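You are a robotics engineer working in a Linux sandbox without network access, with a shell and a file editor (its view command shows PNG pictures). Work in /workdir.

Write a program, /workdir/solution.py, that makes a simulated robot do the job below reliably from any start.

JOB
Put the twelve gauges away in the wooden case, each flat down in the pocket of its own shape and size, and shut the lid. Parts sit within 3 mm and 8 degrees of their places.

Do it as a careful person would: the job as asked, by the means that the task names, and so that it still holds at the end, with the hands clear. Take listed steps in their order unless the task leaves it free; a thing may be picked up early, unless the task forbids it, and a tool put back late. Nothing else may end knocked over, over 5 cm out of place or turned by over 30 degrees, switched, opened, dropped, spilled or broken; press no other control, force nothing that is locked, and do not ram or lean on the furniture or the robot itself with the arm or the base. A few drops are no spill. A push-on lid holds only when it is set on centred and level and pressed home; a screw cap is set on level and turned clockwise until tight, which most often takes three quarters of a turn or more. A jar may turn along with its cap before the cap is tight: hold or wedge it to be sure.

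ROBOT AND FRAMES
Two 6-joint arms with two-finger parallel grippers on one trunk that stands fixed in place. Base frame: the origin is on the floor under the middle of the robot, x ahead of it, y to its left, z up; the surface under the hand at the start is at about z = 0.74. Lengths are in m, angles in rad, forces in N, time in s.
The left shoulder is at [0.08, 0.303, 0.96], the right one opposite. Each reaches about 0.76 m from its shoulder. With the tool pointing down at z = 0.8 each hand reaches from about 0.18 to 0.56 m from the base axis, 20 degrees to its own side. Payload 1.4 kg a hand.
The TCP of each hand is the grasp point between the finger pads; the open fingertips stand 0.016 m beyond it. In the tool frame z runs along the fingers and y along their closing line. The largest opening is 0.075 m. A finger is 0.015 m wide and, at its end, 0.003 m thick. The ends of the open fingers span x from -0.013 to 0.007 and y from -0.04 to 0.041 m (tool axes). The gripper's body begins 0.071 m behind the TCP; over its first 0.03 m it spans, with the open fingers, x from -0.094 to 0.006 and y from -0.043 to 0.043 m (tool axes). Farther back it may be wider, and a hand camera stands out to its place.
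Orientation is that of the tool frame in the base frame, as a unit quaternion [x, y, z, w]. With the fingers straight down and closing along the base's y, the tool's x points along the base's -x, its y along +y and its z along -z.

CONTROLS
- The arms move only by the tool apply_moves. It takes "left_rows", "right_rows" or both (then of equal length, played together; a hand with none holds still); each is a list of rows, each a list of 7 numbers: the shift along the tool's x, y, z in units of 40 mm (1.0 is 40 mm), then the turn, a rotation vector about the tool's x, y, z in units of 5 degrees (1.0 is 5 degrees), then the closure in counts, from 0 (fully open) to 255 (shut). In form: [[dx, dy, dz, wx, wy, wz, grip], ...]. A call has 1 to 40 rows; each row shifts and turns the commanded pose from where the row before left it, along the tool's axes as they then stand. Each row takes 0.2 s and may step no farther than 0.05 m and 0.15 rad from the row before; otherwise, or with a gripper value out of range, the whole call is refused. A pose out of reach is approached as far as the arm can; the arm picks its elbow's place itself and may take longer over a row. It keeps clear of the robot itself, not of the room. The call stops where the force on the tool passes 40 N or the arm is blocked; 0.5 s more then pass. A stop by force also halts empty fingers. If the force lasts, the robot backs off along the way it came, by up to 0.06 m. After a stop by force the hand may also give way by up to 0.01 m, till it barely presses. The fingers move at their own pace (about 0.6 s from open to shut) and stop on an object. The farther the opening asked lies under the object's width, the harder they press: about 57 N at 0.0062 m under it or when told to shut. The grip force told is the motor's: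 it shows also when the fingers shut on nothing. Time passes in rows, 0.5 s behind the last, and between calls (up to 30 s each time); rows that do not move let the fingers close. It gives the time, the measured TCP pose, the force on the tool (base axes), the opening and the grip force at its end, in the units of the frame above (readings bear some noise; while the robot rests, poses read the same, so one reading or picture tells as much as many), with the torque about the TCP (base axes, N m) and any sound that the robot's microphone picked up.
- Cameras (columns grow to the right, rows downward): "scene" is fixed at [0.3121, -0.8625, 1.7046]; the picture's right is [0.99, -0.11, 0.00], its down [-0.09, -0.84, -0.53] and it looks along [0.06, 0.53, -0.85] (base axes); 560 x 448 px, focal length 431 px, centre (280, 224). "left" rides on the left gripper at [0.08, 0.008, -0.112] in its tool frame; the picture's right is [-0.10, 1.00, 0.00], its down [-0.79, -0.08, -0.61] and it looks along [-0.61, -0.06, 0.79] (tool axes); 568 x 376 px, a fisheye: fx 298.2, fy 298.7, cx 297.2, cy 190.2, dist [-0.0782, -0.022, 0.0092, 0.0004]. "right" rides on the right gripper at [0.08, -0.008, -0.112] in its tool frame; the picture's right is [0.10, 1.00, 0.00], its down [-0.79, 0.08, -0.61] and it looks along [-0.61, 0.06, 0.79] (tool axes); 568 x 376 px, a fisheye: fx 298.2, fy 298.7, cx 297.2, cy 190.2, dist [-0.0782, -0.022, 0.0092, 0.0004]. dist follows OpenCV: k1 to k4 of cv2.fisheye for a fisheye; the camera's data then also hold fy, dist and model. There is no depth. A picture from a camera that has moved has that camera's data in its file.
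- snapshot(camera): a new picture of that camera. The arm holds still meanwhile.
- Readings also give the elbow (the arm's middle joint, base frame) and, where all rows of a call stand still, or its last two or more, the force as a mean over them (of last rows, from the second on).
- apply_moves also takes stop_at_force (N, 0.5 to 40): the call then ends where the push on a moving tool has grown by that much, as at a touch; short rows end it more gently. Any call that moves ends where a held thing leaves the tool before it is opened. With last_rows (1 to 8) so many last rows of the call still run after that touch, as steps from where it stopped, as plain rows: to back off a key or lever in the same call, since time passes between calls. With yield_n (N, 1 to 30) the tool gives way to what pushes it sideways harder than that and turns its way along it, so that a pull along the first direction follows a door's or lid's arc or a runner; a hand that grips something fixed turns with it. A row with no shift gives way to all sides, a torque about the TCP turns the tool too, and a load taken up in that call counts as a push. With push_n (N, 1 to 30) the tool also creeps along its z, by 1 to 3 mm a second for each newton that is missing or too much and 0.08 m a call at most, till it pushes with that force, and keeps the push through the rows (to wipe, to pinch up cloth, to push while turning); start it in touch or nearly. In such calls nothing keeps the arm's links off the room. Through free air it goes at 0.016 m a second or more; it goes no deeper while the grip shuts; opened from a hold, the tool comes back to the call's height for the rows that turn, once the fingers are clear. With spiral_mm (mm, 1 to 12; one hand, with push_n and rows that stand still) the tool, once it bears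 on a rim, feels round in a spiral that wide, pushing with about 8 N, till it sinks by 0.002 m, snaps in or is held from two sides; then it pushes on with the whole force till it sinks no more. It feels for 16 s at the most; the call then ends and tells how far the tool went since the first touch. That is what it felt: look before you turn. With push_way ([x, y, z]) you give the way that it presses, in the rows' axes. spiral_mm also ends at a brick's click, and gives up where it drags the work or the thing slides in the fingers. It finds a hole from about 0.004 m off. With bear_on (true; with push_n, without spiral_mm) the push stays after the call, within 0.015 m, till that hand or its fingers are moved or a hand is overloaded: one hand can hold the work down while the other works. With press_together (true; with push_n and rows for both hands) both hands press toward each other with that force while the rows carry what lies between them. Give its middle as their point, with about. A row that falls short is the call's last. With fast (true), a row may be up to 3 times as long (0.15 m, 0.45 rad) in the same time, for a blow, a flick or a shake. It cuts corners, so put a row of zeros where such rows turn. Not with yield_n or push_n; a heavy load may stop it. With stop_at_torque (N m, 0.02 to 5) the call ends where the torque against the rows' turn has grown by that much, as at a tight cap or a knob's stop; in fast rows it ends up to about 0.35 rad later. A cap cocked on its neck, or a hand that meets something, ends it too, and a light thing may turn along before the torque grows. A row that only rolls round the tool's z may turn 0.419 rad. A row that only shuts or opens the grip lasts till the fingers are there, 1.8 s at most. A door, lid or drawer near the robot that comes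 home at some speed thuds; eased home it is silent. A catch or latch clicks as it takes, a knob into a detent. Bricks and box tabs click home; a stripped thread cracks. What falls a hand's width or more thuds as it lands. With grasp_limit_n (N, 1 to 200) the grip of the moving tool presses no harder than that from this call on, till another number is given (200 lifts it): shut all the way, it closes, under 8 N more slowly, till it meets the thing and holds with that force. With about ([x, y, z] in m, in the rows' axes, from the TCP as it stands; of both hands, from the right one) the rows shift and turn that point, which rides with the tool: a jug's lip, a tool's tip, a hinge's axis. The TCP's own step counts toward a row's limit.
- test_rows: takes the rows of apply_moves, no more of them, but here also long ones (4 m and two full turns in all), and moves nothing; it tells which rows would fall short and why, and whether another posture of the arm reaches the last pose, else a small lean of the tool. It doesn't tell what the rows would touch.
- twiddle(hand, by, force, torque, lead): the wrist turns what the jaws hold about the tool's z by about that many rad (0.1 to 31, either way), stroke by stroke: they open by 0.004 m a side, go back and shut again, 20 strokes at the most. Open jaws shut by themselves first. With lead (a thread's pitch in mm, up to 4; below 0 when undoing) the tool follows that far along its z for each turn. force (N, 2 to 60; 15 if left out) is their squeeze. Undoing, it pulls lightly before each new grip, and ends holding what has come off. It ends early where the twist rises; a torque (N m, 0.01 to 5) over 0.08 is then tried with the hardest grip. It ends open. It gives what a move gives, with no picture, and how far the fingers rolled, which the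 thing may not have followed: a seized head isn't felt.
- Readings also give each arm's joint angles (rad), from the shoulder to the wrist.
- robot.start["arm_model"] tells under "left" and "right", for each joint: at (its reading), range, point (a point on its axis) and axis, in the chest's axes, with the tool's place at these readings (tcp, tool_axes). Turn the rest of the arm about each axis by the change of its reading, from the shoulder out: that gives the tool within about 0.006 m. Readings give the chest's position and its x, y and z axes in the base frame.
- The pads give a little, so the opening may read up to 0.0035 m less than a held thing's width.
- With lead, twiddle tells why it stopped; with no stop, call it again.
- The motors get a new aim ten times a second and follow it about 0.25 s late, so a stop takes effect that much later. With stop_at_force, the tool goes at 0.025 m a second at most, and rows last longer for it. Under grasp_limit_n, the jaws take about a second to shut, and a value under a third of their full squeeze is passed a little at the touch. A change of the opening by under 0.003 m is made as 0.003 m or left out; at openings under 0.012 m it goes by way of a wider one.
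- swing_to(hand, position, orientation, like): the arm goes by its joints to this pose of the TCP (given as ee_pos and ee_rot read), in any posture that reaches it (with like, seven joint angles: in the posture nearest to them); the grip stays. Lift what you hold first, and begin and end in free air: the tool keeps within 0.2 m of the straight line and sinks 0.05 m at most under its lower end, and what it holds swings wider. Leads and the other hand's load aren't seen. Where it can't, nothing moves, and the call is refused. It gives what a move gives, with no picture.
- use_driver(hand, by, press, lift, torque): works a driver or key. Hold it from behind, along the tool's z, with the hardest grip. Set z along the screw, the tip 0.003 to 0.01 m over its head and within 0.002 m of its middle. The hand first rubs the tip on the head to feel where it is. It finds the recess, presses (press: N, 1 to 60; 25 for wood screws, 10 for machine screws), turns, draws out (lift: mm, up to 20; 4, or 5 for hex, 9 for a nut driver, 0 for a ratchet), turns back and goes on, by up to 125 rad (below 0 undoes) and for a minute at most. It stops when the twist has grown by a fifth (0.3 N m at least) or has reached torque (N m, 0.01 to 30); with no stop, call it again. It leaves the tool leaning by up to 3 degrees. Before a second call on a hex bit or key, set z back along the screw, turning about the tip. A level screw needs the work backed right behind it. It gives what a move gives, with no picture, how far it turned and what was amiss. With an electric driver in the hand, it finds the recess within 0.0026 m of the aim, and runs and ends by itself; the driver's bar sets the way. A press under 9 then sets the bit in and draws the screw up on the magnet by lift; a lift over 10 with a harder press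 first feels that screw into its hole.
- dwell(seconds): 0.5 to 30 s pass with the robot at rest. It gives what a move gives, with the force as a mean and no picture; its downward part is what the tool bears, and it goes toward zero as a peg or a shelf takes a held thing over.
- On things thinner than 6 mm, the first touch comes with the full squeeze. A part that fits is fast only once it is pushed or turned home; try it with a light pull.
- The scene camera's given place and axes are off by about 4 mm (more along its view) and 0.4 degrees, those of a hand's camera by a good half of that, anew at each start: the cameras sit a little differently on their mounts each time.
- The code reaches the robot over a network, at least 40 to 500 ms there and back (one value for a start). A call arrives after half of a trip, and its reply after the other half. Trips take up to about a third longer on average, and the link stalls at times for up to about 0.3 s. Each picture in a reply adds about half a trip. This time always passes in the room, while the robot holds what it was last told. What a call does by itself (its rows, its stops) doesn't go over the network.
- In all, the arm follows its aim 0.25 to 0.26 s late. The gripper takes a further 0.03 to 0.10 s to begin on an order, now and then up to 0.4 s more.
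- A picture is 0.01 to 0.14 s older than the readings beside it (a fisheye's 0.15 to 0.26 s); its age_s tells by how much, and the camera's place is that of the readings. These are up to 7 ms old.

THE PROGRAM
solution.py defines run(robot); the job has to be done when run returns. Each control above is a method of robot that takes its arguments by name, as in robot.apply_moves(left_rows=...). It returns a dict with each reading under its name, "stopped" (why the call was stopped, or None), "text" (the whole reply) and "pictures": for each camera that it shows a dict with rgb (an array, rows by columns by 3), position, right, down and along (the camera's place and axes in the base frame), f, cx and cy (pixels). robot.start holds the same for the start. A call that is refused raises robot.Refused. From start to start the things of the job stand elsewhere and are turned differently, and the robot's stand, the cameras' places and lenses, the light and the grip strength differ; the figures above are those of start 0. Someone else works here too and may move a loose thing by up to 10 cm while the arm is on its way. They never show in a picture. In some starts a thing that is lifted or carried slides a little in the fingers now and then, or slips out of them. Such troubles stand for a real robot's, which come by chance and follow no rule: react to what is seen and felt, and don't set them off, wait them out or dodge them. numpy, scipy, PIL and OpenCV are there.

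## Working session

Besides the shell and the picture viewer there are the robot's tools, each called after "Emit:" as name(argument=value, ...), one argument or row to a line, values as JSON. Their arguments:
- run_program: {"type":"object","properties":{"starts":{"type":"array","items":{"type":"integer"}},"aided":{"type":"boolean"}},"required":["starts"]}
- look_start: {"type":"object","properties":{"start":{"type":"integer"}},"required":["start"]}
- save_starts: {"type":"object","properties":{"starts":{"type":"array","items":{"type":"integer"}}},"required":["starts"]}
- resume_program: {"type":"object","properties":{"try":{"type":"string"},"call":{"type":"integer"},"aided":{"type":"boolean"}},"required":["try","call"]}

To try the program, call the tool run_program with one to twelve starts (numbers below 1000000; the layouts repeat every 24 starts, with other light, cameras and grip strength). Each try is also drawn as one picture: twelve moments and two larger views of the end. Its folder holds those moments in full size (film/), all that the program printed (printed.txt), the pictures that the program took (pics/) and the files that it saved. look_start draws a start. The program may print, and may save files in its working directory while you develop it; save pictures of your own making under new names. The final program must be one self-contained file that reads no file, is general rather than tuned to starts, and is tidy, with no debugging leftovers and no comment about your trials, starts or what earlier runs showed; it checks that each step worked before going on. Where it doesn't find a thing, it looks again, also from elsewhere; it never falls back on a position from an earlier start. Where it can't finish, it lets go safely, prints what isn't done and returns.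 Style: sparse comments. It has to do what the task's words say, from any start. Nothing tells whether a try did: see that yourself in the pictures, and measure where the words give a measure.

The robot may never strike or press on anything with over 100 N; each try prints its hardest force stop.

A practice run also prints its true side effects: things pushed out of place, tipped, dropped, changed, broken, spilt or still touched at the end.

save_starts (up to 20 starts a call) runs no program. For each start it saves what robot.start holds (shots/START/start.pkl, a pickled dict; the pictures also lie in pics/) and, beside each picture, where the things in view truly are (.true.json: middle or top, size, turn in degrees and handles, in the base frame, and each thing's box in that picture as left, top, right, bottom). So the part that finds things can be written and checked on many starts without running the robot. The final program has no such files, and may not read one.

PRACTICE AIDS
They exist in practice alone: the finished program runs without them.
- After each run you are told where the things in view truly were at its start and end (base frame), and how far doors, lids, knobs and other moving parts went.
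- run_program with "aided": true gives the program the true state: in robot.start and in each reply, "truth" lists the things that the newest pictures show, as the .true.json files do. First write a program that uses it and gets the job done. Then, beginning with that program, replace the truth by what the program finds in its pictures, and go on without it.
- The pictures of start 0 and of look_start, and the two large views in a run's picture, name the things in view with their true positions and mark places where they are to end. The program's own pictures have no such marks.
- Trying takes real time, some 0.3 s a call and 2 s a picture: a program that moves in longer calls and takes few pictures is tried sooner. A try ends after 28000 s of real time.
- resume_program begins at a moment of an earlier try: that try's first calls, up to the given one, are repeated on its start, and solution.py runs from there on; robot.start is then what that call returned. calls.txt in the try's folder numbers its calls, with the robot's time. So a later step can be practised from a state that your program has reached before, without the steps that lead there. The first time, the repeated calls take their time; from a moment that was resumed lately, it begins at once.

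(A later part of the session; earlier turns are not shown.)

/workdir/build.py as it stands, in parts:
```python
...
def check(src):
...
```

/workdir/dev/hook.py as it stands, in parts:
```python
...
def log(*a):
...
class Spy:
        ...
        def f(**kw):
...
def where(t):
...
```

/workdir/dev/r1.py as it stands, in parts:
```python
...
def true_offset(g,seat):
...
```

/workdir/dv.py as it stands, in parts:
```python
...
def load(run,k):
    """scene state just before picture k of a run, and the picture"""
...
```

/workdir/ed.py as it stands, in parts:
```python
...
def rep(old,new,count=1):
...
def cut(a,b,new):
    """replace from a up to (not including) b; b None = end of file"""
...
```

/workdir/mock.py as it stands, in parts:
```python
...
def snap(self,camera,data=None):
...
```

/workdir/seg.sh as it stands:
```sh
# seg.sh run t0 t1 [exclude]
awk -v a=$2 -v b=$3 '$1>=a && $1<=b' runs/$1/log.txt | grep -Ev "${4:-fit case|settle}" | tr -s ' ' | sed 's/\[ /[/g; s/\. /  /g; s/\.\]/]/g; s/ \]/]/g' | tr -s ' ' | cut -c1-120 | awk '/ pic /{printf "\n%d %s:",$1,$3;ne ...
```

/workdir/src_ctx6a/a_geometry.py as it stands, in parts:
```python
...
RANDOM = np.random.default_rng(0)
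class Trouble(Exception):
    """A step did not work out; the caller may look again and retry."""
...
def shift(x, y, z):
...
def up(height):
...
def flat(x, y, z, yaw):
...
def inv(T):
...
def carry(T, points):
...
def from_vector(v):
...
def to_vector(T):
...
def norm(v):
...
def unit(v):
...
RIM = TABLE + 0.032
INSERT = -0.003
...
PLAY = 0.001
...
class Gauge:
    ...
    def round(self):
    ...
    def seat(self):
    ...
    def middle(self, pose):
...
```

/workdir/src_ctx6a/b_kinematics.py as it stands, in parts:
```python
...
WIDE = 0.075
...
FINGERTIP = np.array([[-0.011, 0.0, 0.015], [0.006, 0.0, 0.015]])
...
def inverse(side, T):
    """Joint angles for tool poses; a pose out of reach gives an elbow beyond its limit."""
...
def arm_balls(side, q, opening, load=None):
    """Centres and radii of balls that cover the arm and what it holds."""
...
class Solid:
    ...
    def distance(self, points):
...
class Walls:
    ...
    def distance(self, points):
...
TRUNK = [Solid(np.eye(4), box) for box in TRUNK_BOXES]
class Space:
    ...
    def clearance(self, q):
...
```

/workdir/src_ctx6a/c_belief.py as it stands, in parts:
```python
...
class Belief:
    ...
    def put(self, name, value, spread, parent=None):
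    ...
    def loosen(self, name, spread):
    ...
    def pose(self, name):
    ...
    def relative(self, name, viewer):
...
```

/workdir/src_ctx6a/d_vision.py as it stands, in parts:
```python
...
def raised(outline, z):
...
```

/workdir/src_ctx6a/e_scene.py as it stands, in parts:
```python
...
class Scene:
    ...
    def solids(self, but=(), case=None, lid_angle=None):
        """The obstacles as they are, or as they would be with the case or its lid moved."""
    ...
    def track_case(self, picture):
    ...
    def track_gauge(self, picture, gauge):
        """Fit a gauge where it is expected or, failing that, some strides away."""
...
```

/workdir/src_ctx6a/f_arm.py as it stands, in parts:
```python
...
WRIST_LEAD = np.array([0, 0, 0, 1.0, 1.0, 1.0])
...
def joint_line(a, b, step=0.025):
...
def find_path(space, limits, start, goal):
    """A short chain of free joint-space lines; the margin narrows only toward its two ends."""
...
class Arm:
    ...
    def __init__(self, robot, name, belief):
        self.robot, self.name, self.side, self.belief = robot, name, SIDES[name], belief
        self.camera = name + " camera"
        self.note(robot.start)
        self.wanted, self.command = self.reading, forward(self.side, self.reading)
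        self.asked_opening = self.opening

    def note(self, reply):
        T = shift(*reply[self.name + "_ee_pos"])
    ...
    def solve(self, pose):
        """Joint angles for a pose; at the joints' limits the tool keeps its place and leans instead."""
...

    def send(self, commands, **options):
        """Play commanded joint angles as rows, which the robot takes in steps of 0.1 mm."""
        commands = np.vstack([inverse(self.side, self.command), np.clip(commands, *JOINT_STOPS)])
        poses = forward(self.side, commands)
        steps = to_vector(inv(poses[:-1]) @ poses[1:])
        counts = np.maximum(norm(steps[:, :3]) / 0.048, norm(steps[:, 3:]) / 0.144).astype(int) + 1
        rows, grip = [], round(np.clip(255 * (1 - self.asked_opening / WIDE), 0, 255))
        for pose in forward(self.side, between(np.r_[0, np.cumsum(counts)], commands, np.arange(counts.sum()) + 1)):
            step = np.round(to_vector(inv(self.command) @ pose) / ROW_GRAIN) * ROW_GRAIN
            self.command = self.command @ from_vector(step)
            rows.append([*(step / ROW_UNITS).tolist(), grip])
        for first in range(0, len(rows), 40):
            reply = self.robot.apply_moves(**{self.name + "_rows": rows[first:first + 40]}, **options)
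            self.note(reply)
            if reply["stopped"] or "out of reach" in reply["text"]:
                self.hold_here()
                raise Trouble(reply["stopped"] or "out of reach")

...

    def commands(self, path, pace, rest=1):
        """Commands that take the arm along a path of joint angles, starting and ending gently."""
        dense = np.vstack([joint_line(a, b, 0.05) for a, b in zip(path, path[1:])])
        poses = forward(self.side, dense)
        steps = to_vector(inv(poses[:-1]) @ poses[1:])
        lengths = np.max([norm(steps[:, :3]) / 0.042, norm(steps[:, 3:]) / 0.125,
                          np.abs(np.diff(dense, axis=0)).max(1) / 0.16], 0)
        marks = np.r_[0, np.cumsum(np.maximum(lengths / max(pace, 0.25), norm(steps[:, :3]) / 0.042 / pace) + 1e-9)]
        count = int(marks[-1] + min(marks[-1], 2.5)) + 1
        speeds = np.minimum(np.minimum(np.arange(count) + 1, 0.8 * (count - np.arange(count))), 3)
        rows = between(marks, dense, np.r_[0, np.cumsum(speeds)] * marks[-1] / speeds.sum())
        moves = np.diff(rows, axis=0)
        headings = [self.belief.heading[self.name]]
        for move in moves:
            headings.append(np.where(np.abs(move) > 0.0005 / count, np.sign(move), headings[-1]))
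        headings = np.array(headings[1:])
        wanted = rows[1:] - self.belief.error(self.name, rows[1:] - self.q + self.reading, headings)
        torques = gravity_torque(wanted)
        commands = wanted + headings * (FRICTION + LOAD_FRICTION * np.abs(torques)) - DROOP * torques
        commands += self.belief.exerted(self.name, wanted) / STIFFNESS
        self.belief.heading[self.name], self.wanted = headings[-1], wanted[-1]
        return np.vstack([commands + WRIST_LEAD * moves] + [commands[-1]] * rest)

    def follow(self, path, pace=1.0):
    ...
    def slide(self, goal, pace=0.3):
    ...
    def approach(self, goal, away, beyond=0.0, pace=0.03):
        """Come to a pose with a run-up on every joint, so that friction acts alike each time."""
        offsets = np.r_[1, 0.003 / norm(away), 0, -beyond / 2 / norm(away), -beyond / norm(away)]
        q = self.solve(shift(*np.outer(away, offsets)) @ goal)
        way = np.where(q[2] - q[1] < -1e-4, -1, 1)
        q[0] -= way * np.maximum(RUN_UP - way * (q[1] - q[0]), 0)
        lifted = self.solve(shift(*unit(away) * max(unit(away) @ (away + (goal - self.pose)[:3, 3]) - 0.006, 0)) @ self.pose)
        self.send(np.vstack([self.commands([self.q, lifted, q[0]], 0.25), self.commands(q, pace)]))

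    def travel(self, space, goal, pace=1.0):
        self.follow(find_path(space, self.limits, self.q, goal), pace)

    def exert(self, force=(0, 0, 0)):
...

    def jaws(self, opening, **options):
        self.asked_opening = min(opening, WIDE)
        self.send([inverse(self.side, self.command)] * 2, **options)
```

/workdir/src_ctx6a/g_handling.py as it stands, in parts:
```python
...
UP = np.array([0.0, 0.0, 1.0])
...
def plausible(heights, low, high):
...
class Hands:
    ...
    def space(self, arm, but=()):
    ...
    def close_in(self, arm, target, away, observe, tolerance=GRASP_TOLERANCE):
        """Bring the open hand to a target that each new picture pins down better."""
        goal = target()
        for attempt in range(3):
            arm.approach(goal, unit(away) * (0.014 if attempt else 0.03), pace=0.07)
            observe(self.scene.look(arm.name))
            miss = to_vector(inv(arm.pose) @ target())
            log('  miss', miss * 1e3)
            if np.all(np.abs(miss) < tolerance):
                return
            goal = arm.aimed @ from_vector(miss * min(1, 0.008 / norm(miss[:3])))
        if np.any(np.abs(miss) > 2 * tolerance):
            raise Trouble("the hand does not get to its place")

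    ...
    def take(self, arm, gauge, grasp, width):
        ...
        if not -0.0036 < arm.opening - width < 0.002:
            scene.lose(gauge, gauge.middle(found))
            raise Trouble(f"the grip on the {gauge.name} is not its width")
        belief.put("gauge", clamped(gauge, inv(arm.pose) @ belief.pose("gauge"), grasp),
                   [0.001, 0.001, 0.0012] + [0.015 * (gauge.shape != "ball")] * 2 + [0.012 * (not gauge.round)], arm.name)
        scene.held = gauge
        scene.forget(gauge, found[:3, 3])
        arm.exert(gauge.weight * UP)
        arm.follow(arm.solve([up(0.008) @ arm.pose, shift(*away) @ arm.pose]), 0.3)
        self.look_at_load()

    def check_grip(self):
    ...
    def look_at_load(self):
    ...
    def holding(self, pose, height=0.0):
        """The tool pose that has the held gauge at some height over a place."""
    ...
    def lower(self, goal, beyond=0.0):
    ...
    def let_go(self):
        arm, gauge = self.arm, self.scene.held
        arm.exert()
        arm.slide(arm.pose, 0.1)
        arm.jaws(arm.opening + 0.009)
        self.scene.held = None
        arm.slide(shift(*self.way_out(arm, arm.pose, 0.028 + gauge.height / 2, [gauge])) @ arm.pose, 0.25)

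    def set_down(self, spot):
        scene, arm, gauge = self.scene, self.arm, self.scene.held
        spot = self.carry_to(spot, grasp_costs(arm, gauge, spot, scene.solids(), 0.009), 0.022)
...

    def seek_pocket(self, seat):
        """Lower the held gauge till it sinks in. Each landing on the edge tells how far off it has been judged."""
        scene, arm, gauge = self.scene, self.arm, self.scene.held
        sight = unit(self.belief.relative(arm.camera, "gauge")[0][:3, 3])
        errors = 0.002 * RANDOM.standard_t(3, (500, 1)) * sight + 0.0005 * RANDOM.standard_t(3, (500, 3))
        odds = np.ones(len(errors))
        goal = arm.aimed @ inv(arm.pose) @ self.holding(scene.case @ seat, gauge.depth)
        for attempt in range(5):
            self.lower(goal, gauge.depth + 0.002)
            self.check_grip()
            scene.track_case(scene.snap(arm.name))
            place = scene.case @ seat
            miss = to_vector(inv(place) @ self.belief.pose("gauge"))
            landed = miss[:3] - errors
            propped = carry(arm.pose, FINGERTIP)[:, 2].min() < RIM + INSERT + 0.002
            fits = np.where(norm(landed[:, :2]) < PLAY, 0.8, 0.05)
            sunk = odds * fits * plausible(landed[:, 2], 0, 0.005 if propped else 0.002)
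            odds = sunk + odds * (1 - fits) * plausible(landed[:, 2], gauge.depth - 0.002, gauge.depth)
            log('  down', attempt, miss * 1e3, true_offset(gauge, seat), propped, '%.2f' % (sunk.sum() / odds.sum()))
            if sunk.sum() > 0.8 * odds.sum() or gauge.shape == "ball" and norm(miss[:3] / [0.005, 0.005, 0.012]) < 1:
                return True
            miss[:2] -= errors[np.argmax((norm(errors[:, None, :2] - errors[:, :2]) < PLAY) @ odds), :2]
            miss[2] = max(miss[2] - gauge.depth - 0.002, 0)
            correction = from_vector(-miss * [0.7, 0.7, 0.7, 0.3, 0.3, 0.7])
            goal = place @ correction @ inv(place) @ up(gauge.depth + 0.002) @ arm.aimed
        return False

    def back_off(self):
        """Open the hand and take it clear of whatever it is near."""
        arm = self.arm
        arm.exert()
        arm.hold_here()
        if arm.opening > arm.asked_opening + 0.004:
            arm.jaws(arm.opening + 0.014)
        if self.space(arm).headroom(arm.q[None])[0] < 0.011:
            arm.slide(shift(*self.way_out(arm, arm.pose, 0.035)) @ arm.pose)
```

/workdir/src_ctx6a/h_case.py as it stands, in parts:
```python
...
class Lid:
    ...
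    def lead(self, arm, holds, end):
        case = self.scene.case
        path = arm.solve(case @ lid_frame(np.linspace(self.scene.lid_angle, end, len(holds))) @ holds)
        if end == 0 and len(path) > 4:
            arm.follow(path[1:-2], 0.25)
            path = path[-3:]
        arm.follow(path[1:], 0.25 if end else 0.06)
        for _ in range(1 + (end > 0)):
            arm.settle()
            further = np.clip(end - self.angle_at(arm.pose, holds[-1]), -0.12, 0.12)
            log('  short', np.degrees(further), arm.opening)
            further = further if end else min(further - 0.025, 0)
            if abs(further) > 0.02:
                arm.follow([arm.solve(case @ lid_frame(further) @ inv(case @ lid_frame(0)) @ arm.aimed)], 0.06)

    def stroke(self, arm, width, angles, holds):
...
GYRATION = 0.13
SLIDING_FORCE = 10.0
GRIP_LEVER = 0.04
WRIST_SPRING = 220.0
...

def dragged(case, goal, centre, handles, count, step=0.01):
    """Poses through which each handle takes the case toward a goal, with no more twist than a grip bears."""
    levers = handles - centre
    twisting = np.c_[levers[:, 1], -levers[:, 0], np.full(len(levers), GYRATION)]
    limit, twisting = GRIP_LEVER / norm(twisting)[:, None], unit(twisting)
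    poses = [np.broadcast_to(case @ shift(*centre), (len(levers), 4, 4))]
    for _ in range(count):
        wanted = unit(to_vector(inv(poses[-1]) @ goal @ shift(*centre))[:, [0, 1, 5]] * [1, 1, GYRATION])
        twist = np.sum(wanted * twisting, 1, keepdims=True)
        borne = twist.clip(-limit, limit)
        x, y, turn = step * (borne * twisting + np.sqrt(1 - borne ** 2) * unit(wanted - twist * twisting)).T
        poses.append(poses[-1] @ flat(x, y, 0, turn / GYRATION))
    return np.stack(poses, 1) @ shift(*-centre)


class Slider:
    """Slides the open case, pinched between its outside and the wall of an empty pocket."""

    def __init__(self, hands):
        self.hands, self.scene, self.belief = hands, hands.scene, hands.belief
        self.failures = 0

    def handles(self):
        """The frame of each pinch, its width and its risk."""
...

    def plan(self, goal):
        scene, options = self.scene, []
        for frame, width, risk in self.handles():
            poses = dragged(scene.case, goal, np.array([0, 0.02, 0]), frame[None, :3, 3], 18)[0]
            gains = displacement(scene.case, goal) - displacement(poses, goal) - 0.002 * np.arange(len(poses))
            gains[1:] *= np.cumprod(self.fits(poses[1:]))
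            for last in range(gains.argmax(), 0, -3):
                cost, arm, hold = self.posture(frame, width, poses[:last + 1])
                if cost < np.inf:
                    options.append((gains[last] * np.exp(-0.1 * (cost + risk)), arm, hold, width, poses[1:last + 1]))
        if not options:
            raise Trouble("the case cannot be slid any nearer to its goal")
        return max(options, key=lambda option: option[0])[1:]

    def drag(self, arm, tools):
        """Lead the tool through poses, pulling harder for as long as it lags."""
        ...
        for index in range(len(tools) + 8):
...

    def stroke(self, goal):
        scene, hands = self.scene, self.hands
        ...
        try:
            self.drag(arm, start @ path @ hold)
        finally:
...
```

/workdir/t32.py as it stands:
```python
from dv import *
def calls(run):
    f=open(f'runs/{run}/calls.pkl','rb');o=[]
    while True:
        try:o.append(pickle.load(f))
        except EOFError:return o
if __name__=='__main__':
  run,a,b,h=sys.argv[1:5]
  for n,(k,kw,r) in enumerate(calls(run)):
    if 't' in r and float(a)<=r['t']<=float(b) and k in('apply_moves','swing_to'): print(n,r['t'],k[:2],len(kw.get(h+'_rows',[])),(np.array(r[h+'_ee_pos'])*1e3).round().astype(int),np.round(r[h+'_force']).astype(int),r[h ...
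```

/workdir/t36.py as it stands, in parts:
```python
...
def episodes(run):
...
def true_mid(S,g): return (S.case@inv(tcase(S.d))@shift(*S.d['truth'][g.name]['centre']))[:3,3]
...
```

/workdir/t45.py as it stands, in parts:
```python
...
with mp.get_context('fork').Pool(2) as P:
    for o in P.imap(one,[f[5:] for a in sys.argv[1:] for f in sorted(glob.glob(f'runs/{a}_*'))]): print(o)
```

```bash
cd /workdir && cat > t46.py <<'EOF'
"""sequential in-hand tracking variants"""
from t36 import *
import multiprocessing as mp,copy
def one(run):
  out=[]
  for ks in episodes(run):
    L=[load(run,k) for k in ks];g=L[0][0].held
    if len(L)!=3 or any(S.held is not g for S,p in L): continue
    for S,p in L: S.track_case(p);S.b0=copy.deepcopy(vars(S.belief));S.p0=p.pose
    row=[]
    for use in ((),(0,1,2),(1,2),(1,),(2,)):
        v,C=L[0][0].b0['value']['gauge'],np.diag(np.square([0.001, 0.001, 0.0012] + [0.015 * (g.shape != "ball")] * 2 + [0.012 * (not g.round)]))
        for i,(S,p) in enumerate(L):
            B=S.belief;vars(B).update(copy.deepcopy(S.b0));p.pose=S.p0;B.put('gauge',v,C,S.d['cam'])
            if i in use: B.loosen("gauge", [0.0003, 0.0003, 0.0005] + [0.003] * 3);S.track_gauge(p,g)
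            v,C=B.value['gauge'],B.P[B.slot['gauge'],B.slot['gauge']].copy()
        H=B.pose(S.d['cam']);e=true_mid(S,g)-g.middle(B.pose('gauge'));x=unit(np.cross(H[:3,1],-UP));row.append([e@x,e@H[:3,1],e[2]])
    out.append((g.shape,np.array(row)*1e3))
  return out
with mp.get_context('fork').Pool(2) as P: R=sum(P.map(one,[f[5:] for a in sys.argv[1:] for f in sorted(glob.glob(f'runs/{a}_*'))]),[])
np.set_printoptions(precision=2)
for sh in ('prism','vee','ring','ball'):
    A=np.array([r for s,r in R if s==sh]);print(sh,len(A),'mean',A.mean(0)[1],*np.abs(A).mean(0))
EOF
time python3 t46.py 015 014
```

```text
prism 75 mean [0.39 0.1  0.86] [1.05 0.6  1.25] [0.94 0.62 1.42] [0.81 0.66 1.1 ] [0.8  0.65 1.12] [0.95 0.63 1.11]
vee 12 mean [0.46 0.22 2.2 ] [1.06 0.68 1.33] [0.71 0.59 2.36] [0.83 0.76 0.8 ] [0.93 0.74 0.83] [0.7  0.59 2.42]
ring 40 mean [ 0.48 -0.12  0.41] [0.95 0.48 1.19] [0.85 0.44 0.93] [0.87 0.43 0.96] [0.87 0.45 1.  ] [0.9  0.45 1.02]
ball 39 mean [0.8  0.22 0.66] [1.07 0.58 1.26] [0.96 0.59 0.98] [0.95 0.6  0.93] [0.98 0.59 1.03] [0.98 0.65 1.  ]
real	1m14.753s
user	1m43.878s
sys	0m1.594s
```

```bash
cd /workdir && for x in "0 740" "14 537" "14 584" "14 1263" "19 865" "19 1534" "2 1071" "3 278"; do set -- $x; echo "# $x"; awk -v b=$2 '$1<=b' runs/015_start$1/log.txt | grep -E "==|miss" | tail -5 | tr -s ' ' | cut -c1-110; done
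```

```text
# 0 740
 671.7 miss [-0.9 -1.2 -0.6 2.8 -0.6 -7.8]
 711.5 == hexagon gauge right tilt -16 cost 2.3 None cpu 74 extra 4
 726.2 miss [ 0. 3. -4. -14.3 -0.8 2.1]
 732.7 miss [-1.3 -2.3 3. 12.7 -1.2 3.4]
 740.0 miss [ 1.9 2.9 -4.3 -17.7 -1.4 1.4]
# 14 537
 452.6 miss [-0.1 -1.3 -0.1 -1.5 -4. -1.8]
 503.1 == medium gauge block right tilt -20 cost 3.7 None cpu 60 extra 5 -vb
 522.1 miss [ -18.2 43.9 9.2 -155.2 -98. -37. ]
 529.1 miss [ -13.6 42.9 7. -162.6 -56.7 -73.6]
 536.8 miss [ -13.8 42.8 7.4 -156.5 -63.5 -73.7]
# 14 584
 536.8 miss [ -13.8 42.8 7.4 -156.5 -63.5 -73.7]
 548.1 == medium gauge block right tilt -12 cost 4.8 None cpu 65 extra 5 -vb
 567.3 miss [ -27.8 36.7 12. -133.2 -148.2 -32.9]
 576.1 miss [ -24.6 35. 11.7 -123.2 -130.4 -10.8]
 583.7 miss [ -17.1 34.6 13.4 -115.9 -84. -3.7]
# 14 1263
1199.0 miss [-2.7 0.7 -1.5 0.9 -5.1 1.4]
1236.2 == medium master sphere right tilt 0 cost 1.3 None cpu 105 extra 5
1250.1 miss [-1. 1. 2.5 7.8 -4.2 -3. ]
1256.5 miss [-0.4 0.4 -5.2 -2.6 -9.5 -5. ]
1262.2 miss [ 2.8 -0.9 5.1 1.2 11.6 4.1]
# 19 865
 833.4 == seek vee block (np.float64(0.0), array([-6.1, -1.5, -0. ]))
 833.4 == turn over vee block [0. 1. 0.] [-1. -0. -0.] 29 18 0.6869019282896205
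 852.9 miss [24.6 -9.8 4. 30. 76.8 12.3]
 858.4 miss [23.7 -7.9 2.5 19.1 72. 13.3]
 864.1 miss [23.2 -6.5 3. 20.7 71.1 11.8]
# 19 1534
1464.7 miss [-0.4 -1.6 1.8 5.6 -2.6 -4. ]
1506.6 == small master sphere right tilt 0 cost 3.0 None cpu 91 extra 1
1522.0 miss [ 2.4 1.2 3.5 7.2 -11.6 -12.2]
1528.7 miss [-1.6 0.3 -2.1 -1.6 -2. -1.1]
1533.9 miss [4. 0.4 4.2 1.1 9.1 1.9]
# 2 1071
 991.9 miss [ 0.8 1. 0.3 -4.8 2.3 1.1]
1041.0 == small master sphere left tilt 0 cost 6.1 None cpu 131 extra 0
1059.0 miss [ -4.7 4. -1.5 -1.5 -10.9 -8.1]
1065.0 miss [-3.1 -0.1 -2.1 1.4 -5.1 3.8]
1070.8 miss [ 4.6 0.2 5.1 -2.8 6.9 -2.1]
# 3 278
 210.1 miss [-0.8 0.8 -1.7 -3.1 -2.2 4.9]
 239.6 == medium master sphere right tilt 0 cost 5.0 [ 440. -280.] cpu 56 extra 2
 264.5 miss [-11.4 3.2 -4.3 -0.9 -40.5 4.1]
 271.2 miss [ 5.7 -0.8 2.4 -1.1 23.2 -1.6]
 277.2 miss [ -4.2 0.6 -4.6 -3.1 -13.1 -1.4]
```

```bash
cd /workdir && ./seg.sh 015_start14 500 570 | cut -c1-170; ./seg.sh 015_start19 833 866 | cut -c1-140;  python3 t42.py 015_start14 503 524 right; python3 t42.py 015_start19 833 853 right
```

```text
503 55: == medium gauge block right tilt -20 cost 3.7 None cpu 60 extra 5 -vb
514 56: fit gauge 22/28 [-0.6 -0.4 0 -0.1 0.1 1 ]
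522 57: fit gauge 14/18 [-0.5 -0.1 0.1 -0.1 -0.2 0.8] miss [-18.2 43.9 9.2 -155.2 -98 -37 ]
529 58: fit gauge 17/22 [1.3 -0.5 -0.1 0.1 -0.1 1.5] miss [-13.6 42.9 7 -162.6 -56.7 -73.6]
536 59: fit gauge 17/22 [-0 0.5 -0 0.1 -0 2.5] miss [-13.8 42.8 7.4 -156.5 -63.5 -73.7] TROUBLE the hand does not get to its place @<lambda>>stow>transfer>pick>take>close
548 60: == medium gauge block right tilt -12 cost 4.8 None cpu 65 extra 5 -vb
559 61: fit gauge 25/28 [0 0.7 0.1 -0.4 0.1 -15.7]
567 62: fit gauge 16/19 [-0 -0.4 -0 -0.2 0 -4.2] miss [-27.8 36.7 12 -133.2 -148.2 -32.9]

833 96: seek 0.54 0.11 0.02442 [0 -0 1] [306.8 -190.8 754 ] seek 0.71 0.28 0.04390 [-0 -0 -1] [311.4 -188 754 ] seek 0.75 0.30 0.04649 [-0 -
844 97: fit gauge 39/43 [8.7 2 -1 -3.1 -4.9 3.7]
852 98: fit gauge 18/35 [3.5 1.3 0.1 -0.9 -7.1 3.1] miss [24.6 -9.8 4 30 76.8 12.3]
858 99: miss [23.7 -7.9 2.5 19.1 72 13.3]
864 100: miss [23.2 -6.5 3 20.7 71.1 11.8] TROUBLE the hand does not get to its place @<lambda>>stow>transfer>turn_over>take>close_in
199 503.1 17 moved [-340 -280  182] lag 6mm 14mrad F [5 1 4] 0.0661  
201 512.8 29 moved [  63   88 -203] lag 36mm 130mrad F [3 4 2] 0.0749  
204 520.8 22 moved [ 12  -1 -27] lag 54mm 191mrad F [-5  7 12] 0.0633  
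350 838.7 10 moved [  12 -188  176] lag 8mm 38mrad F [ 1  2 -4] 0.075  
```

```bash
cd /workdir && python3 tv.py 015_start14 56 57 62 015_start19 96 97 98 >/dev/null; cat tv.py | head -20
```

```text
"""tv.py run k.. : pictures with true (green) and believed (red) things"""
from dv import *
ims=[]
for a in sys.argv[1:]:
    if '_' in a: run=a;continue
    S,p=load(run,int(a));im=p.rgb.clip(0,255).astype(np.uint8)[...,::-1].copy();cv2.putText(im,run+' '+a,(4,14),0,.45,(0,255,255))
    for g in (*GAUGES,REST):
        for P,c in ((tpose(S.d,g),(0,255,0)),(S.lying.get(g),(0,0,255))):
            if P is not None:
                for q in p.pixels(carry(P,gauge_edges(g,(inv(P)@p.pose)[:3,3])[::2,:3])): cv2.circle(im,np.round(q).astype(int),1,c,-1)
    ims.append(im)
mont(ims,min(3,len(ims)),'v/m.png')
```

View /workdir/v/m.png

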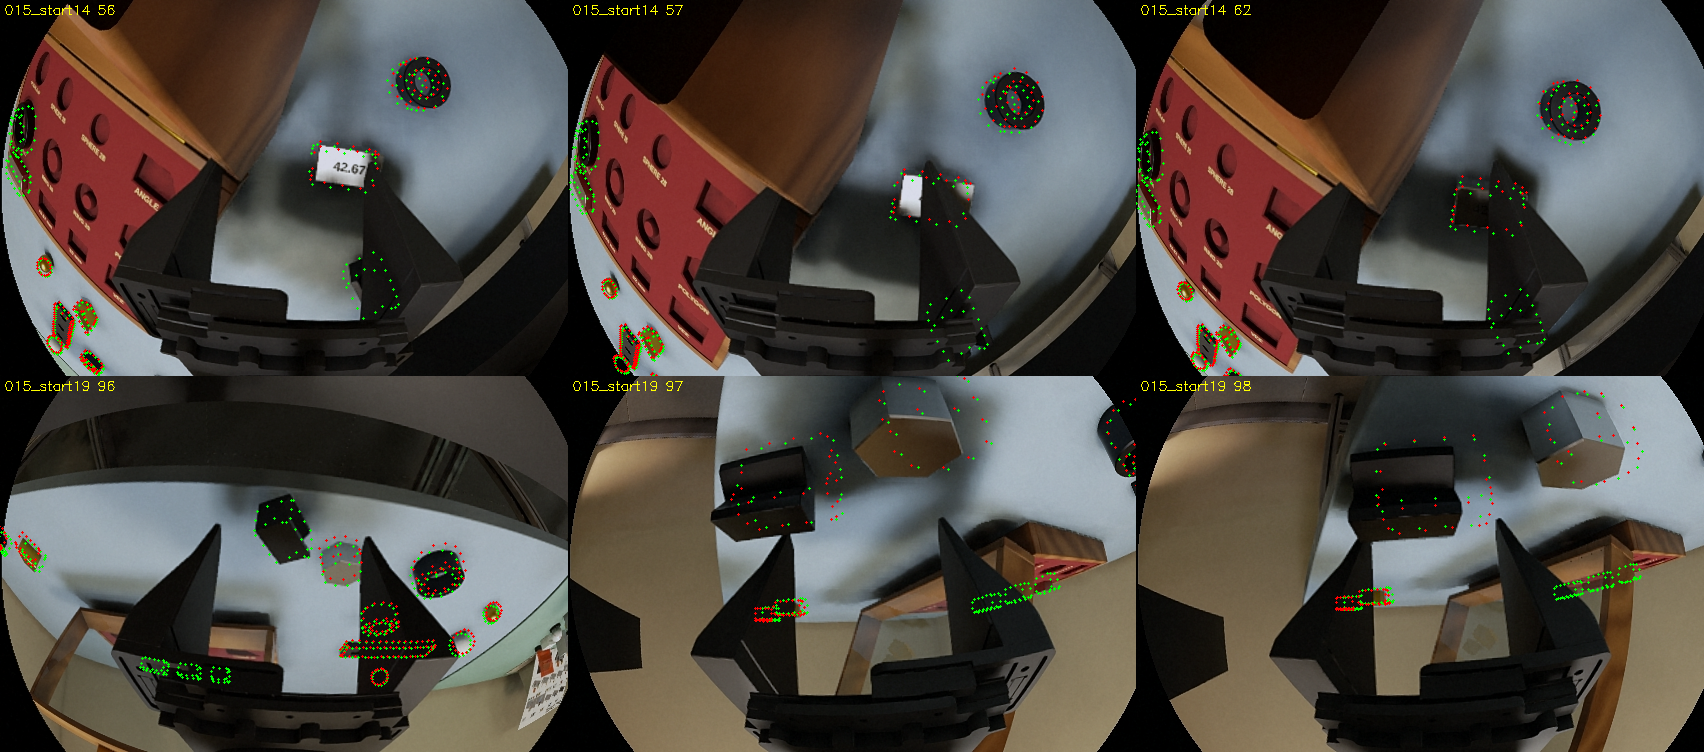

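```bash
cd /workdir && cat > t47.py <<'EOF'
"""t47.py run k.. : nearest obstacles of the arm at a picture (actual and aimed)"""
from dv import *
I=lambda v:np.round(np.array(v)*1e3).astype(int)
for a in sys.argv[1:]:
    if '_' in a: run=a;continue
    S,p=load(run,int(a));S.track_case(p);arm=S.arms[S.d['cam']];oth=[x for x in S.arms.values() if x is not arm][0]
    for nm,q in (('is ',arm.q),('aim',arm.q+arm.wanted-arm.reading)):
        c,r=arm_balls(arm.side,q,arm.opening);o=[]
        for n,s in zip(['plate','mast','lbase','rbase','case','lid','tab','walls'],TRUNK+S.solids()[:4]):
            d=s.distance(c)-r;o.append((d.min(),n,d.argmin()))
        d=norm(c[10:,None]-c[None,:6])-r[:6]-r[10:,None];i,j=np.unravel_index(d.argmin(),d.shape);o.append((d.min(),'own%d'%j,i+10))
        c2,r2=arm_balls(oth.side,oth.q,oth.opening);d=norm(c[:,None]-c2)-r2-r[:,None];i,j=np.unravel_index(d.argmin(),d.shape);o.append((d.min(),'other%d'%j,i))
        print(run,a,nm,I(q),'; '.join('%s ball %d %s gap %.0f'%(n,i,I(c[i]),d*1e3) for d,n,i in sorted(o)[:3]))
EOF
python3 t47.py 015_start14 56 57 62 015_start19 97 98 015_start21 8;  python3 t42.py 015_start19 833 853 left; ls runs/015_start14/film | head -20
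```

```text
015_start14 56 is  [  423    19  2662   254   315 -1838] lid ball 30 [ 355 -264  813] gap -10; plate ball 29 [ 219 -238  843] gap 35; rbase ball 0 [  80 -291 1090] gap 35
015_start14 56 aim [  430    33  2674   349   341 -1805] lid ball 35 [ 324 -261  842] gap 9; plate ball 29 [ 198 -248  842] gap 14; rbase ball 0 [  82 -290 1090] gap 35
015_start14 57 is  [  447   213  2701   -31   403 -1814] lid ball 30 [ 365 -269  787] gap -22; case ball 32 [ 355 -257  793] gap 23; rbase ball 0 [ 103 -280 1087] gap 32
015_start14 57 aim [  421   250  2720    87   342 -1812] lid ball 37 [ 316 -255  820] gap 9; plate ball 29 [ 202 -246  799] gap 18; case ball 34 [ 309 -259  777] gap 28
015_start14 62 is  [  336   160  2667    74   300 -1889] lid ball 33 [ 360 -275  815] gap -22; case ball 34 [ 349 -258  807] gap 33; rbase ball 0 [  98 -287 1088] gap 33
015_start14 62 aim [  315   205  2679   193   198 -1902] lid ball 37 [ 320 -262  822] gap 5; plate ball 29 [ 205 -250  813] gap 21; case ball 34 [ 310 -261  780] gap 29
015_start19 97 is  [-1041   914  1367   225   -10    10] lid ball 29 [ 400 -186  887] gap 1; lbase ball 0 [ 122  194 1039] gap 18; plate ball 18 [274 -62 833] gap 85
015_start19 97 aim [-1040   923  1365   230    -1    10] lid ball 29 [ 400 -185  882] gap 3; lbase ball 0 [ 123  193 1038] gap 18; plate ball 18 [273 -61 830] gap 84
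015_start19 98 is  [-1122   898  1462    79   -68   -57] lbase ball 0 [ 113  190 1041] gap 22; lid ball 29 [ 359 -203  883] gap 38; plate ball 18 [239 -81 817] gap 50
015_start19 98 aim [-1127   920  1471   126   -45   -60] lbase ball 0 [ 113  189 1039] gap 23; plate ball 18 [229 -70 808] gap 40; lid ball 8 [ 292 -188  964] gap 49
015_start21 8 is  [ 327 -146 2388 -149  -65  544] lid ball 30 [ 438 -169  938] gap 6; rbase ball 0 [  61 -300 1089] gap 34; own5 ball 10 [ 353 -198 1058] gap 135
015_start21 8 aim [ 284 -135 2416  -76   49  527] lid ball 30 [ 428 -212  910] gap 16; rbase ball 0 [  62 -299 1089] gap 34; plate ball 18 [ 275 -172  944] gap 122
351 843.6 21 moved [  90 -574 -221] lag 12mm 19mrad F [-2  5  3] 0.0748  
354 850.5 20 moved [-34 -20  -3] lag 18mm 55mrad F [ 4 -6  1] 0.0638  
00_0s.png
01_59s.png
02_114s.png
03_169s.png
04_280s.png
05_387s.png
06_582s.png
07_745s.png
08_922s.png
09_1137s.png
10_1328s.png
11_1478s.png
```

```bash
cd /workdir && cat > e6.py <<'EOF'
from ed import *
# --- arm
rep('''        self.asked_opening = self.opening

''','''        self.asked_opening, self.run_up = self.opening, None

''')
rep('''    def commands(self, path, pace, rest=1):
        """Commands that take the arm along a path of joint angles, starting and ending gently."""
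        dense = np.vstack([joint_line(a, b, 0.05) for a, b in zip(path, path[1:])])
''','''    def commands(self, path, pace, space=None, heading=None):
        """Commands that take the arm along a path of joint angles, gently at its ends and where space is tight."""
        dense = np.vstack([joint_line(a, b, 0.05) for a, b in zip(path, path[1:])])
        if space:
            gaps = space.clearance(dense)
            pace = np.clip(np.minimum(gaps[:-1], gaps[1:]) / 0.07, 0.15, pace)
''')
rep('''        marks = np.r_[0, np.cumsum(np.maximum(lengths / max(pace, 0.25), norm(steps[:, :3]) / 0.042 / pace) + 1e-9)]
''','''        durations = np.maximum(lengths / np.maximum(pace, 0.25), norm(steps[:, :3]) / 0.042 / pace)
        marks = np.r_[0, np.cumsum(durations + 1e-9)]
''')
rep('''        headings = np.array(headings[1:])
''','''        headings = np.array(headings[1:] if heading is None else [heading] * count)
''')
rep("return np.vstack([commands + WRIST_LEAD * moves] + [commands[-1]] * rest)","return np.vstack([commands + WRIST_LEAD * moves, commands[-1]])")
rep('''        way = np.where(q[2] - q[1] < -1e-4, -1, 1)
''','''        if self.run_up is None:
            self.run_up = np.where(q[2] - q[1] < -1e-4, -1, 1)
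        way = self.run_up
''')
rep("self.commands(q, pace)]))\n",'''self.commands(q, pace, heading=way)]))

    def push_on(self, move):
        """Carry the command further, whether or not the tool has kept up with it."""
        step = self.solve(move @ self.pose) - self.solve(self.pose)
        self.wanted = self.wanted + step
        self.send(inverse(self.side, self.command) + np.outer(np.arange(1, 8).clip(0, 5) / 5, step))
''')
rep('''        self.follow(find_path(space, self.limits, self.q, goal), pace)
''','''        self.run_up = None
        self.send(self.commands([self.q, *find_path(space, self.limits, self.q, goal)], pace, space))
''')
cut("    def jaws(self, opening, **options):",None,'''    def jaws(self, opening):
        self.asked_opening = min(opening, WIDE)
        for _ in range(2):
            with contextlib.suppress(Trouble):
                return self.send([inverse(self.side, self.command)] * 2)
''')
rep("def send(self, commands, **options):","def send(self, commands):")
rep("rows[first:first + 40]}, **options)","rows[first:first + 40]})")
# --- handling
rep('''        for attempt in range(3):
            arm.approach(goal,''','''        for attempt in range(4):
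            if norm((arm.pose - arm.aimed)[:3, 3]) > 0.02:
                raise Trouble("something holds the hand up")
            arm.approach(goal,''')
rep("min(1, 0.008 / norm(miss[:3]))","min(0.85, 0.008 / norm(miss[:3]))")
rep('''shift(*away) @ arm.pose]), 0.3)
        self.look_at_load()
''','''shift(*away) @ arm.pose]), 0.3)
        self.check_grip()
''')
rep('''        arm.exert()
        arm.slide(arm.pose, 0.1)
        arm.jaws(arm.opening + 0.009)
        self.scene.held = None
''','''        self.scene.held = None
        arm.exert()
        arm.slide(arm.pose, 0.1)
        arm.jaws(arm.opening + 0.009)
''')
cut("    def seek_pocket(self, seat):","    def back_off",'''    def press_down(self, floor):
        """Push the held gauge down for as long as it gives way; returns how far the command has gone."""
        height, pushed = np.inf, 0.0
        while pushed < 0.025 and floor < self.belief.pose("gauge")[2, 3] < height - 0.0008:
            height, pushed = self.belief.pose("gauge")[2, 3], pushed + 0.009
            self.arm.push_on(up(-0.009))
            log('    pushed', (self.belief.pose("gauge")[2, 3] - np.array([height, floor])) * 1e3)
        return pushed

    def seek_pocket(self, seat):
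        """Lower the held gauge till it sinks in. Each landing on the edge tells how far off it has been judged."""
        scene, arm, gauge = self.scene, self.arm, self.scene.held
        sight = unit(self.belief.relative(arm.camera, "gauge")[0][:3, 3])
        errors = 0.002 * RANDOM.standard_t(3, (500, 1)) * sight + 0.0005 * RANDOM.standard_t(3, (500, 3))
        odds, sphere = np.ones(len(errors)), gauge.shape == "ball"
        goal = arm.aimed @ inv(arm.pose) @ self.holding(scene.case @ seat, gauge.depth)
        for attempt in range(5):
            self.lower(goal, 0.005)
            touched = self.belief.pose("gauge")
            pushed = 0.005 + self.press_down(RIM + seat[2, 3] + (0.005 if sphere else 0.001))
            skid = (self.belief.pose("gauge") - touched)[:3, 3]
            self.check_grip()
            scene.track_case(scene.snap(arm.name))
            place = scene.case @ seat
            miss = to_vector(inv(place) @ self.belief.pose("gauge"))
            landed = miss[:3] - errors
            propped = carry(arm.pose, FINGERTIP)[:, 2].min() < RIM + INSERT + 0.002
            fits = np.where(norm(landed[:, :2]) < 1.3 * PLAY, 0.8, 0.05)
            sunk = odds * fits * plausible(landed[:, 2], 0, 0.005 if propped else 0.002)
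            odds = sunk + odds * (1 - fits) * plausible(landed[:, 2], gauge.depth - 0.002, gauge.depth)
            log('  down', attempt, miss * 1e3, true_offset(gauge, seat), propped, '%.2f' % (sunk.sum() / odds.sum()), skid @ place[:3, :2] * 1e3)
            if sunk.sum() > (0.8 - 0.12 * attempt) * odds.sum() or sphere and norm(miss[:3] / [0.005, 0.005, 0.012]) < 1:
                return True
            likeliest = errors[np.argmax((norm(errors[:, None, :2] - errors[:, :2]) < PLAY) @ odds)]
            miss[:3] -= likeliest + 0.8 * skid @ place[:3, :3]
            goal = place @ from_vector(-miss * [0.8, 0.8, 0, 0.3, 0.3, 0.7]) @ inv(place) @ up(pushed) @ arm.aimed
        return False

''')
# --- lid
rep('''        if end == 0 and len(path) > 4:
            arm.follow(path[1:-2], 0.25)
            path = path[-3:]
        arm.follow(path[1:], 0.25 if end else 0.06)
''','''        if end == 0 and len(path) > 5:
            arm.follow(path[1:-4], 0.25)
            path = path[-5:]
        arm.follow(path[1:], 0.25 if end else 0.07)
''')
# --- slider
rep('''SLIDING_FORCE = 10.0
''','''CASE_WEIGHT, CASE_BALANCE = 13.0, (0.0, 0.02)
''')
rep('''    def plan(self, goal):
        scene, options = self.scene, []
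        for frame, width, risk in self.handles():
            poses = dragged(scene.case, goal, np.array([0, 0.02, 0]), frame[None, :3, 3], 18)[0]
''','''    def loads(self, handle):
        """How much of the weight the hand takes, how much is left on the table, and where that bears."""
        seated = list(self.scene.seated)
        lift = min(2 + 0.4 * sum(gauge.weight for gauge in seated), 8)
        weights = np.array([CASE_WEIGHT, -lift] + [gauge.weight for gauge in seated])
        places = raised([CASE_BALANCE, handle[:2, 3]] + [gauge.pocket for gauge in seated], 0)
        return lift, weights.sum(), weights @ places / weights.sum()

    def plan(self, goal):
        scene, options = self.scene, []
        for frame, width, risk in self.handles():
            poses = dragged(scene.case, goal, self.loads(frame)[2], frame[:3, 3])
''')
cut("def dragged(","class Slider",'''def dragged(case, goal, centre, handle):
    """Poses, a centimetre apart, through which a handle takes the case with no more twist than a grip bears."""
    lever = handle - centre
    twisting = np.array([lever[1], -lever[0], GYRATION])
    limit, twisting = GRIP_LEVER / norm(twisting), unit(twisting)
    poses = [case @ shift(*centre)]
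    for _ in range(18):
        wanted = unit(to_vector(inv(poses[-1]) @ goal @ shift(*centre))[[0, 1, 5]] * [1, 1, GYRATION])
        twist = wanted @ twisting
        borne = np.clip(twist, -limit, limit)
        x, y, turn = 0.01 * (borne * twisting + np.sqrt(1 - borne ** 2) * unit(wanted - twist * twisting))
        poses.append(poses[-1] @ flat(x, y, 0, turn / GYRATION))
    return np.array(poses) @ shift(*-centre)


''')
cut("    def drag(self, arm, tools):","    def stroke(self, goal):",'''    def drag(self, arm, tools, lift, weight):
        """Lead the tool through poses, pulling harder for as long as it lags."""
        force, width = 0.8 * weight * unit((tools[0] - arm.pose)[:3, 3] * [1, 1, 0]), arm.opening
        index = stops = 0
        for _ in range(len(tools) + 10):
            arm.exert(force + lift * UP)
            try:
                arm.follow([arm.solve(tools[index])], 0.1)
            except Trouble:
                stops += 1
            lag = (tools[index] - arm.pose)[:3, 3] * [1, 1, 0]
            log('  drag', index, force, (tools[index] - arm.pose)[:3, 3] * 1e3, to_vector(inv(tools[index]) @ arm.pose)[3:] * 1e3, arm.opening)
            if stops > 3 or abs(arm.opening - width) > 0.004 or index == len(tools) - 1 and norm(lag) < 0.007:
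                return
            force += WRIST_SPRING * lag * min(1, 0.012 / norm(lag))
            force *= min(1, 26 / norm(force))
            index = min(index + (norm(lag) < 0.02), len(tools) - 1)

''')
rep("self.drag(arm, start @ path @ hold)","self.drag(arm, start @ path @ hold, *self.loads(hold)[:2])")
EOF
python3 e6.py && python3 build.py dev/hook.py dev/r1.py && grep -n "jaws(" src/*.py | grep -v "def " | cut -c1-110; time python3 mock.py 21 4 2 15
```

```text
src/g_handling.py:221:        arm.jaws(0)
src/g_handling.py:266:        arm.jaws(arm.opening + 0.009)
src/g_handling.py:387:            arm.jaws(arm.opening + 0.014)
src/h_case.py:91:            arm.jaws(0)
src/h_case.py:98:            arm.jaws(WIDE * (width > 0))
src/h_case.py:241:        arm.jaws(0)
src/h_case.py:253:            arm.jaws(width + 0.014)
21 seated 12 lid 0 off 14 t 1158 pics 122 cpu 97 moves 17 lid 4 slide 2 troubles 0 
 4 seated 12 lid 0 off 4 t 1161 pics 126 cpu 92 moves 17 lid 6 slide 2 troubles 0 
 2 seated 12 lid 0 off 8 t 1690 pics 183 cpu 82 moves 21 lid 6 slide 2 troubles 2 
15 seated 12 lid 0 off 12 t 952 pics 103 cpu 27 moves 14 lid 1 slide 2 troubles 0 
real	3m0.293s
user	4m48.884s
sys	0m9.713s
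```

```bash
cd /workdir && grep -E "==|TROUBLE" runs/mock_02/log.txt | cut -c1-130 | sed -n 8,30p; grep -B14 -m1 TROUBLE runs/mock_02/log.txt | grep -v settle | cut -c1-130
```

```text
 239.8 == lid left [ 0.         86.54545455] 0.05 [   0.  -223.5   14. ]
 283.8 == lid right [ 86.51048696 112.        ] 0.04 [  90. -197.   20.]
 315.4 == slide left [151.975      -64.          -2.77385921] 6 6 expect [ 58.57447575  17.43428467 222.01171589] goal [ 64.736506
 355.6 == far ['long gauge block', 'large ring gauge']
 355.6 == long gauge block right tilt 32 cost 6.6 None cpu 44
 406.8 == large ring gauge right tilt 32 cost 7.0 None cpu 45
 497.8 == slide right [116.         -92.975       -2.77385921] 6 6 expect [ -60.2772446    -3.07479595 -213.64173472] goal [ -65.3
 534.0 == medium master sphere left tilt 0 cost 5.3 [240.  60.] cpu 53
 575.6 == medium master sphere right tilt 0 cost 2.5 None cpu 56
 627.2 == medium ring gauge left tilt -8 cost 8.6 [280. 120.] cpu 58
 665.4 == medium ring gauge right tilt 28 cost 6.1 None cpu 59
 777.0 == medium gauge block right tilt 32 cost 7.1 None cpu 60
 831.2 == small master sphere left tilt 0 cost 6.2 None cpu 63
 881.0 == small ring gauge right tilt -16 cost 2.5 None cpu 64
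 965.3 == angle gauge right tilt -4 cost 2.7 None cpu 65
1121.2 TROUBLE the angle gauge does not go into its pocket @<lambda>>stow>transfer>insert
1143.8 == angle gauge right tilt -4 cost 4.3 None cpu 68
1185.6 == short gauge block right tilt 16 cost 4.9 None cpu 68
1228.0 == vee block right tilt -4 cost 2.5 None cpu 69
1362.5 TROUBLE the vee block does not go into its pocket @<lambda>>stow>transfer>insert
1391.1 == vee block right tilt 0 cost 3.9 None cpu 70
1462.7 == hexagon gauge right tilt -20 cost 3.0 None cpu 70
1512.5 == large master sphere left tilt 0 cost 6.7 [300.  20.] cpu 73
1080.0   down 0 [ 0.29272589  0.04140335 -4.72878296  0.18395808 -0.4792246  -0.14431563]  True 0.78 [ 0.00271087 -0.0318642 ]
1088.8     pushed [-8.84654337 -5.78075482]
1090.1   down 1 [-0.6868514  -0.07768165 -4.78075482  0.44024853 -0.3600762  -0.24959253]  True 0.41 [0.14798234 0.02248367]
1099.3     pushed [-8.74550954 -5.7371822 ]
1100.6   down 2 [-5.58425423 -1.29679168 -4.7371822   0.3949138  -0.51873083  0.48377923]  True 0.14 [0.11055222 0.01691411]
1109.6     pushed [-8.61346072 -5.76005824]
1110.9   down 3 [-6.77641272 -1.71911393 -4.76005824 -0.20928567 -0.68763194 -0.28296534]  True 0.04 [ 0.00067921 -0.03293066]
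1119.9     pushed [-8.70900369 -5.76603749]
1121.2   down 4 [-6.84263115 -1.56598755 -4.76603749  0.07711724  0.40894449 -0.58842457]  True 0.02 [0.03431294 0.00525226]
1121.2 TROUBLE the angle gauge does not go into its pocket @<lambda>>stow>transfer>insert
```

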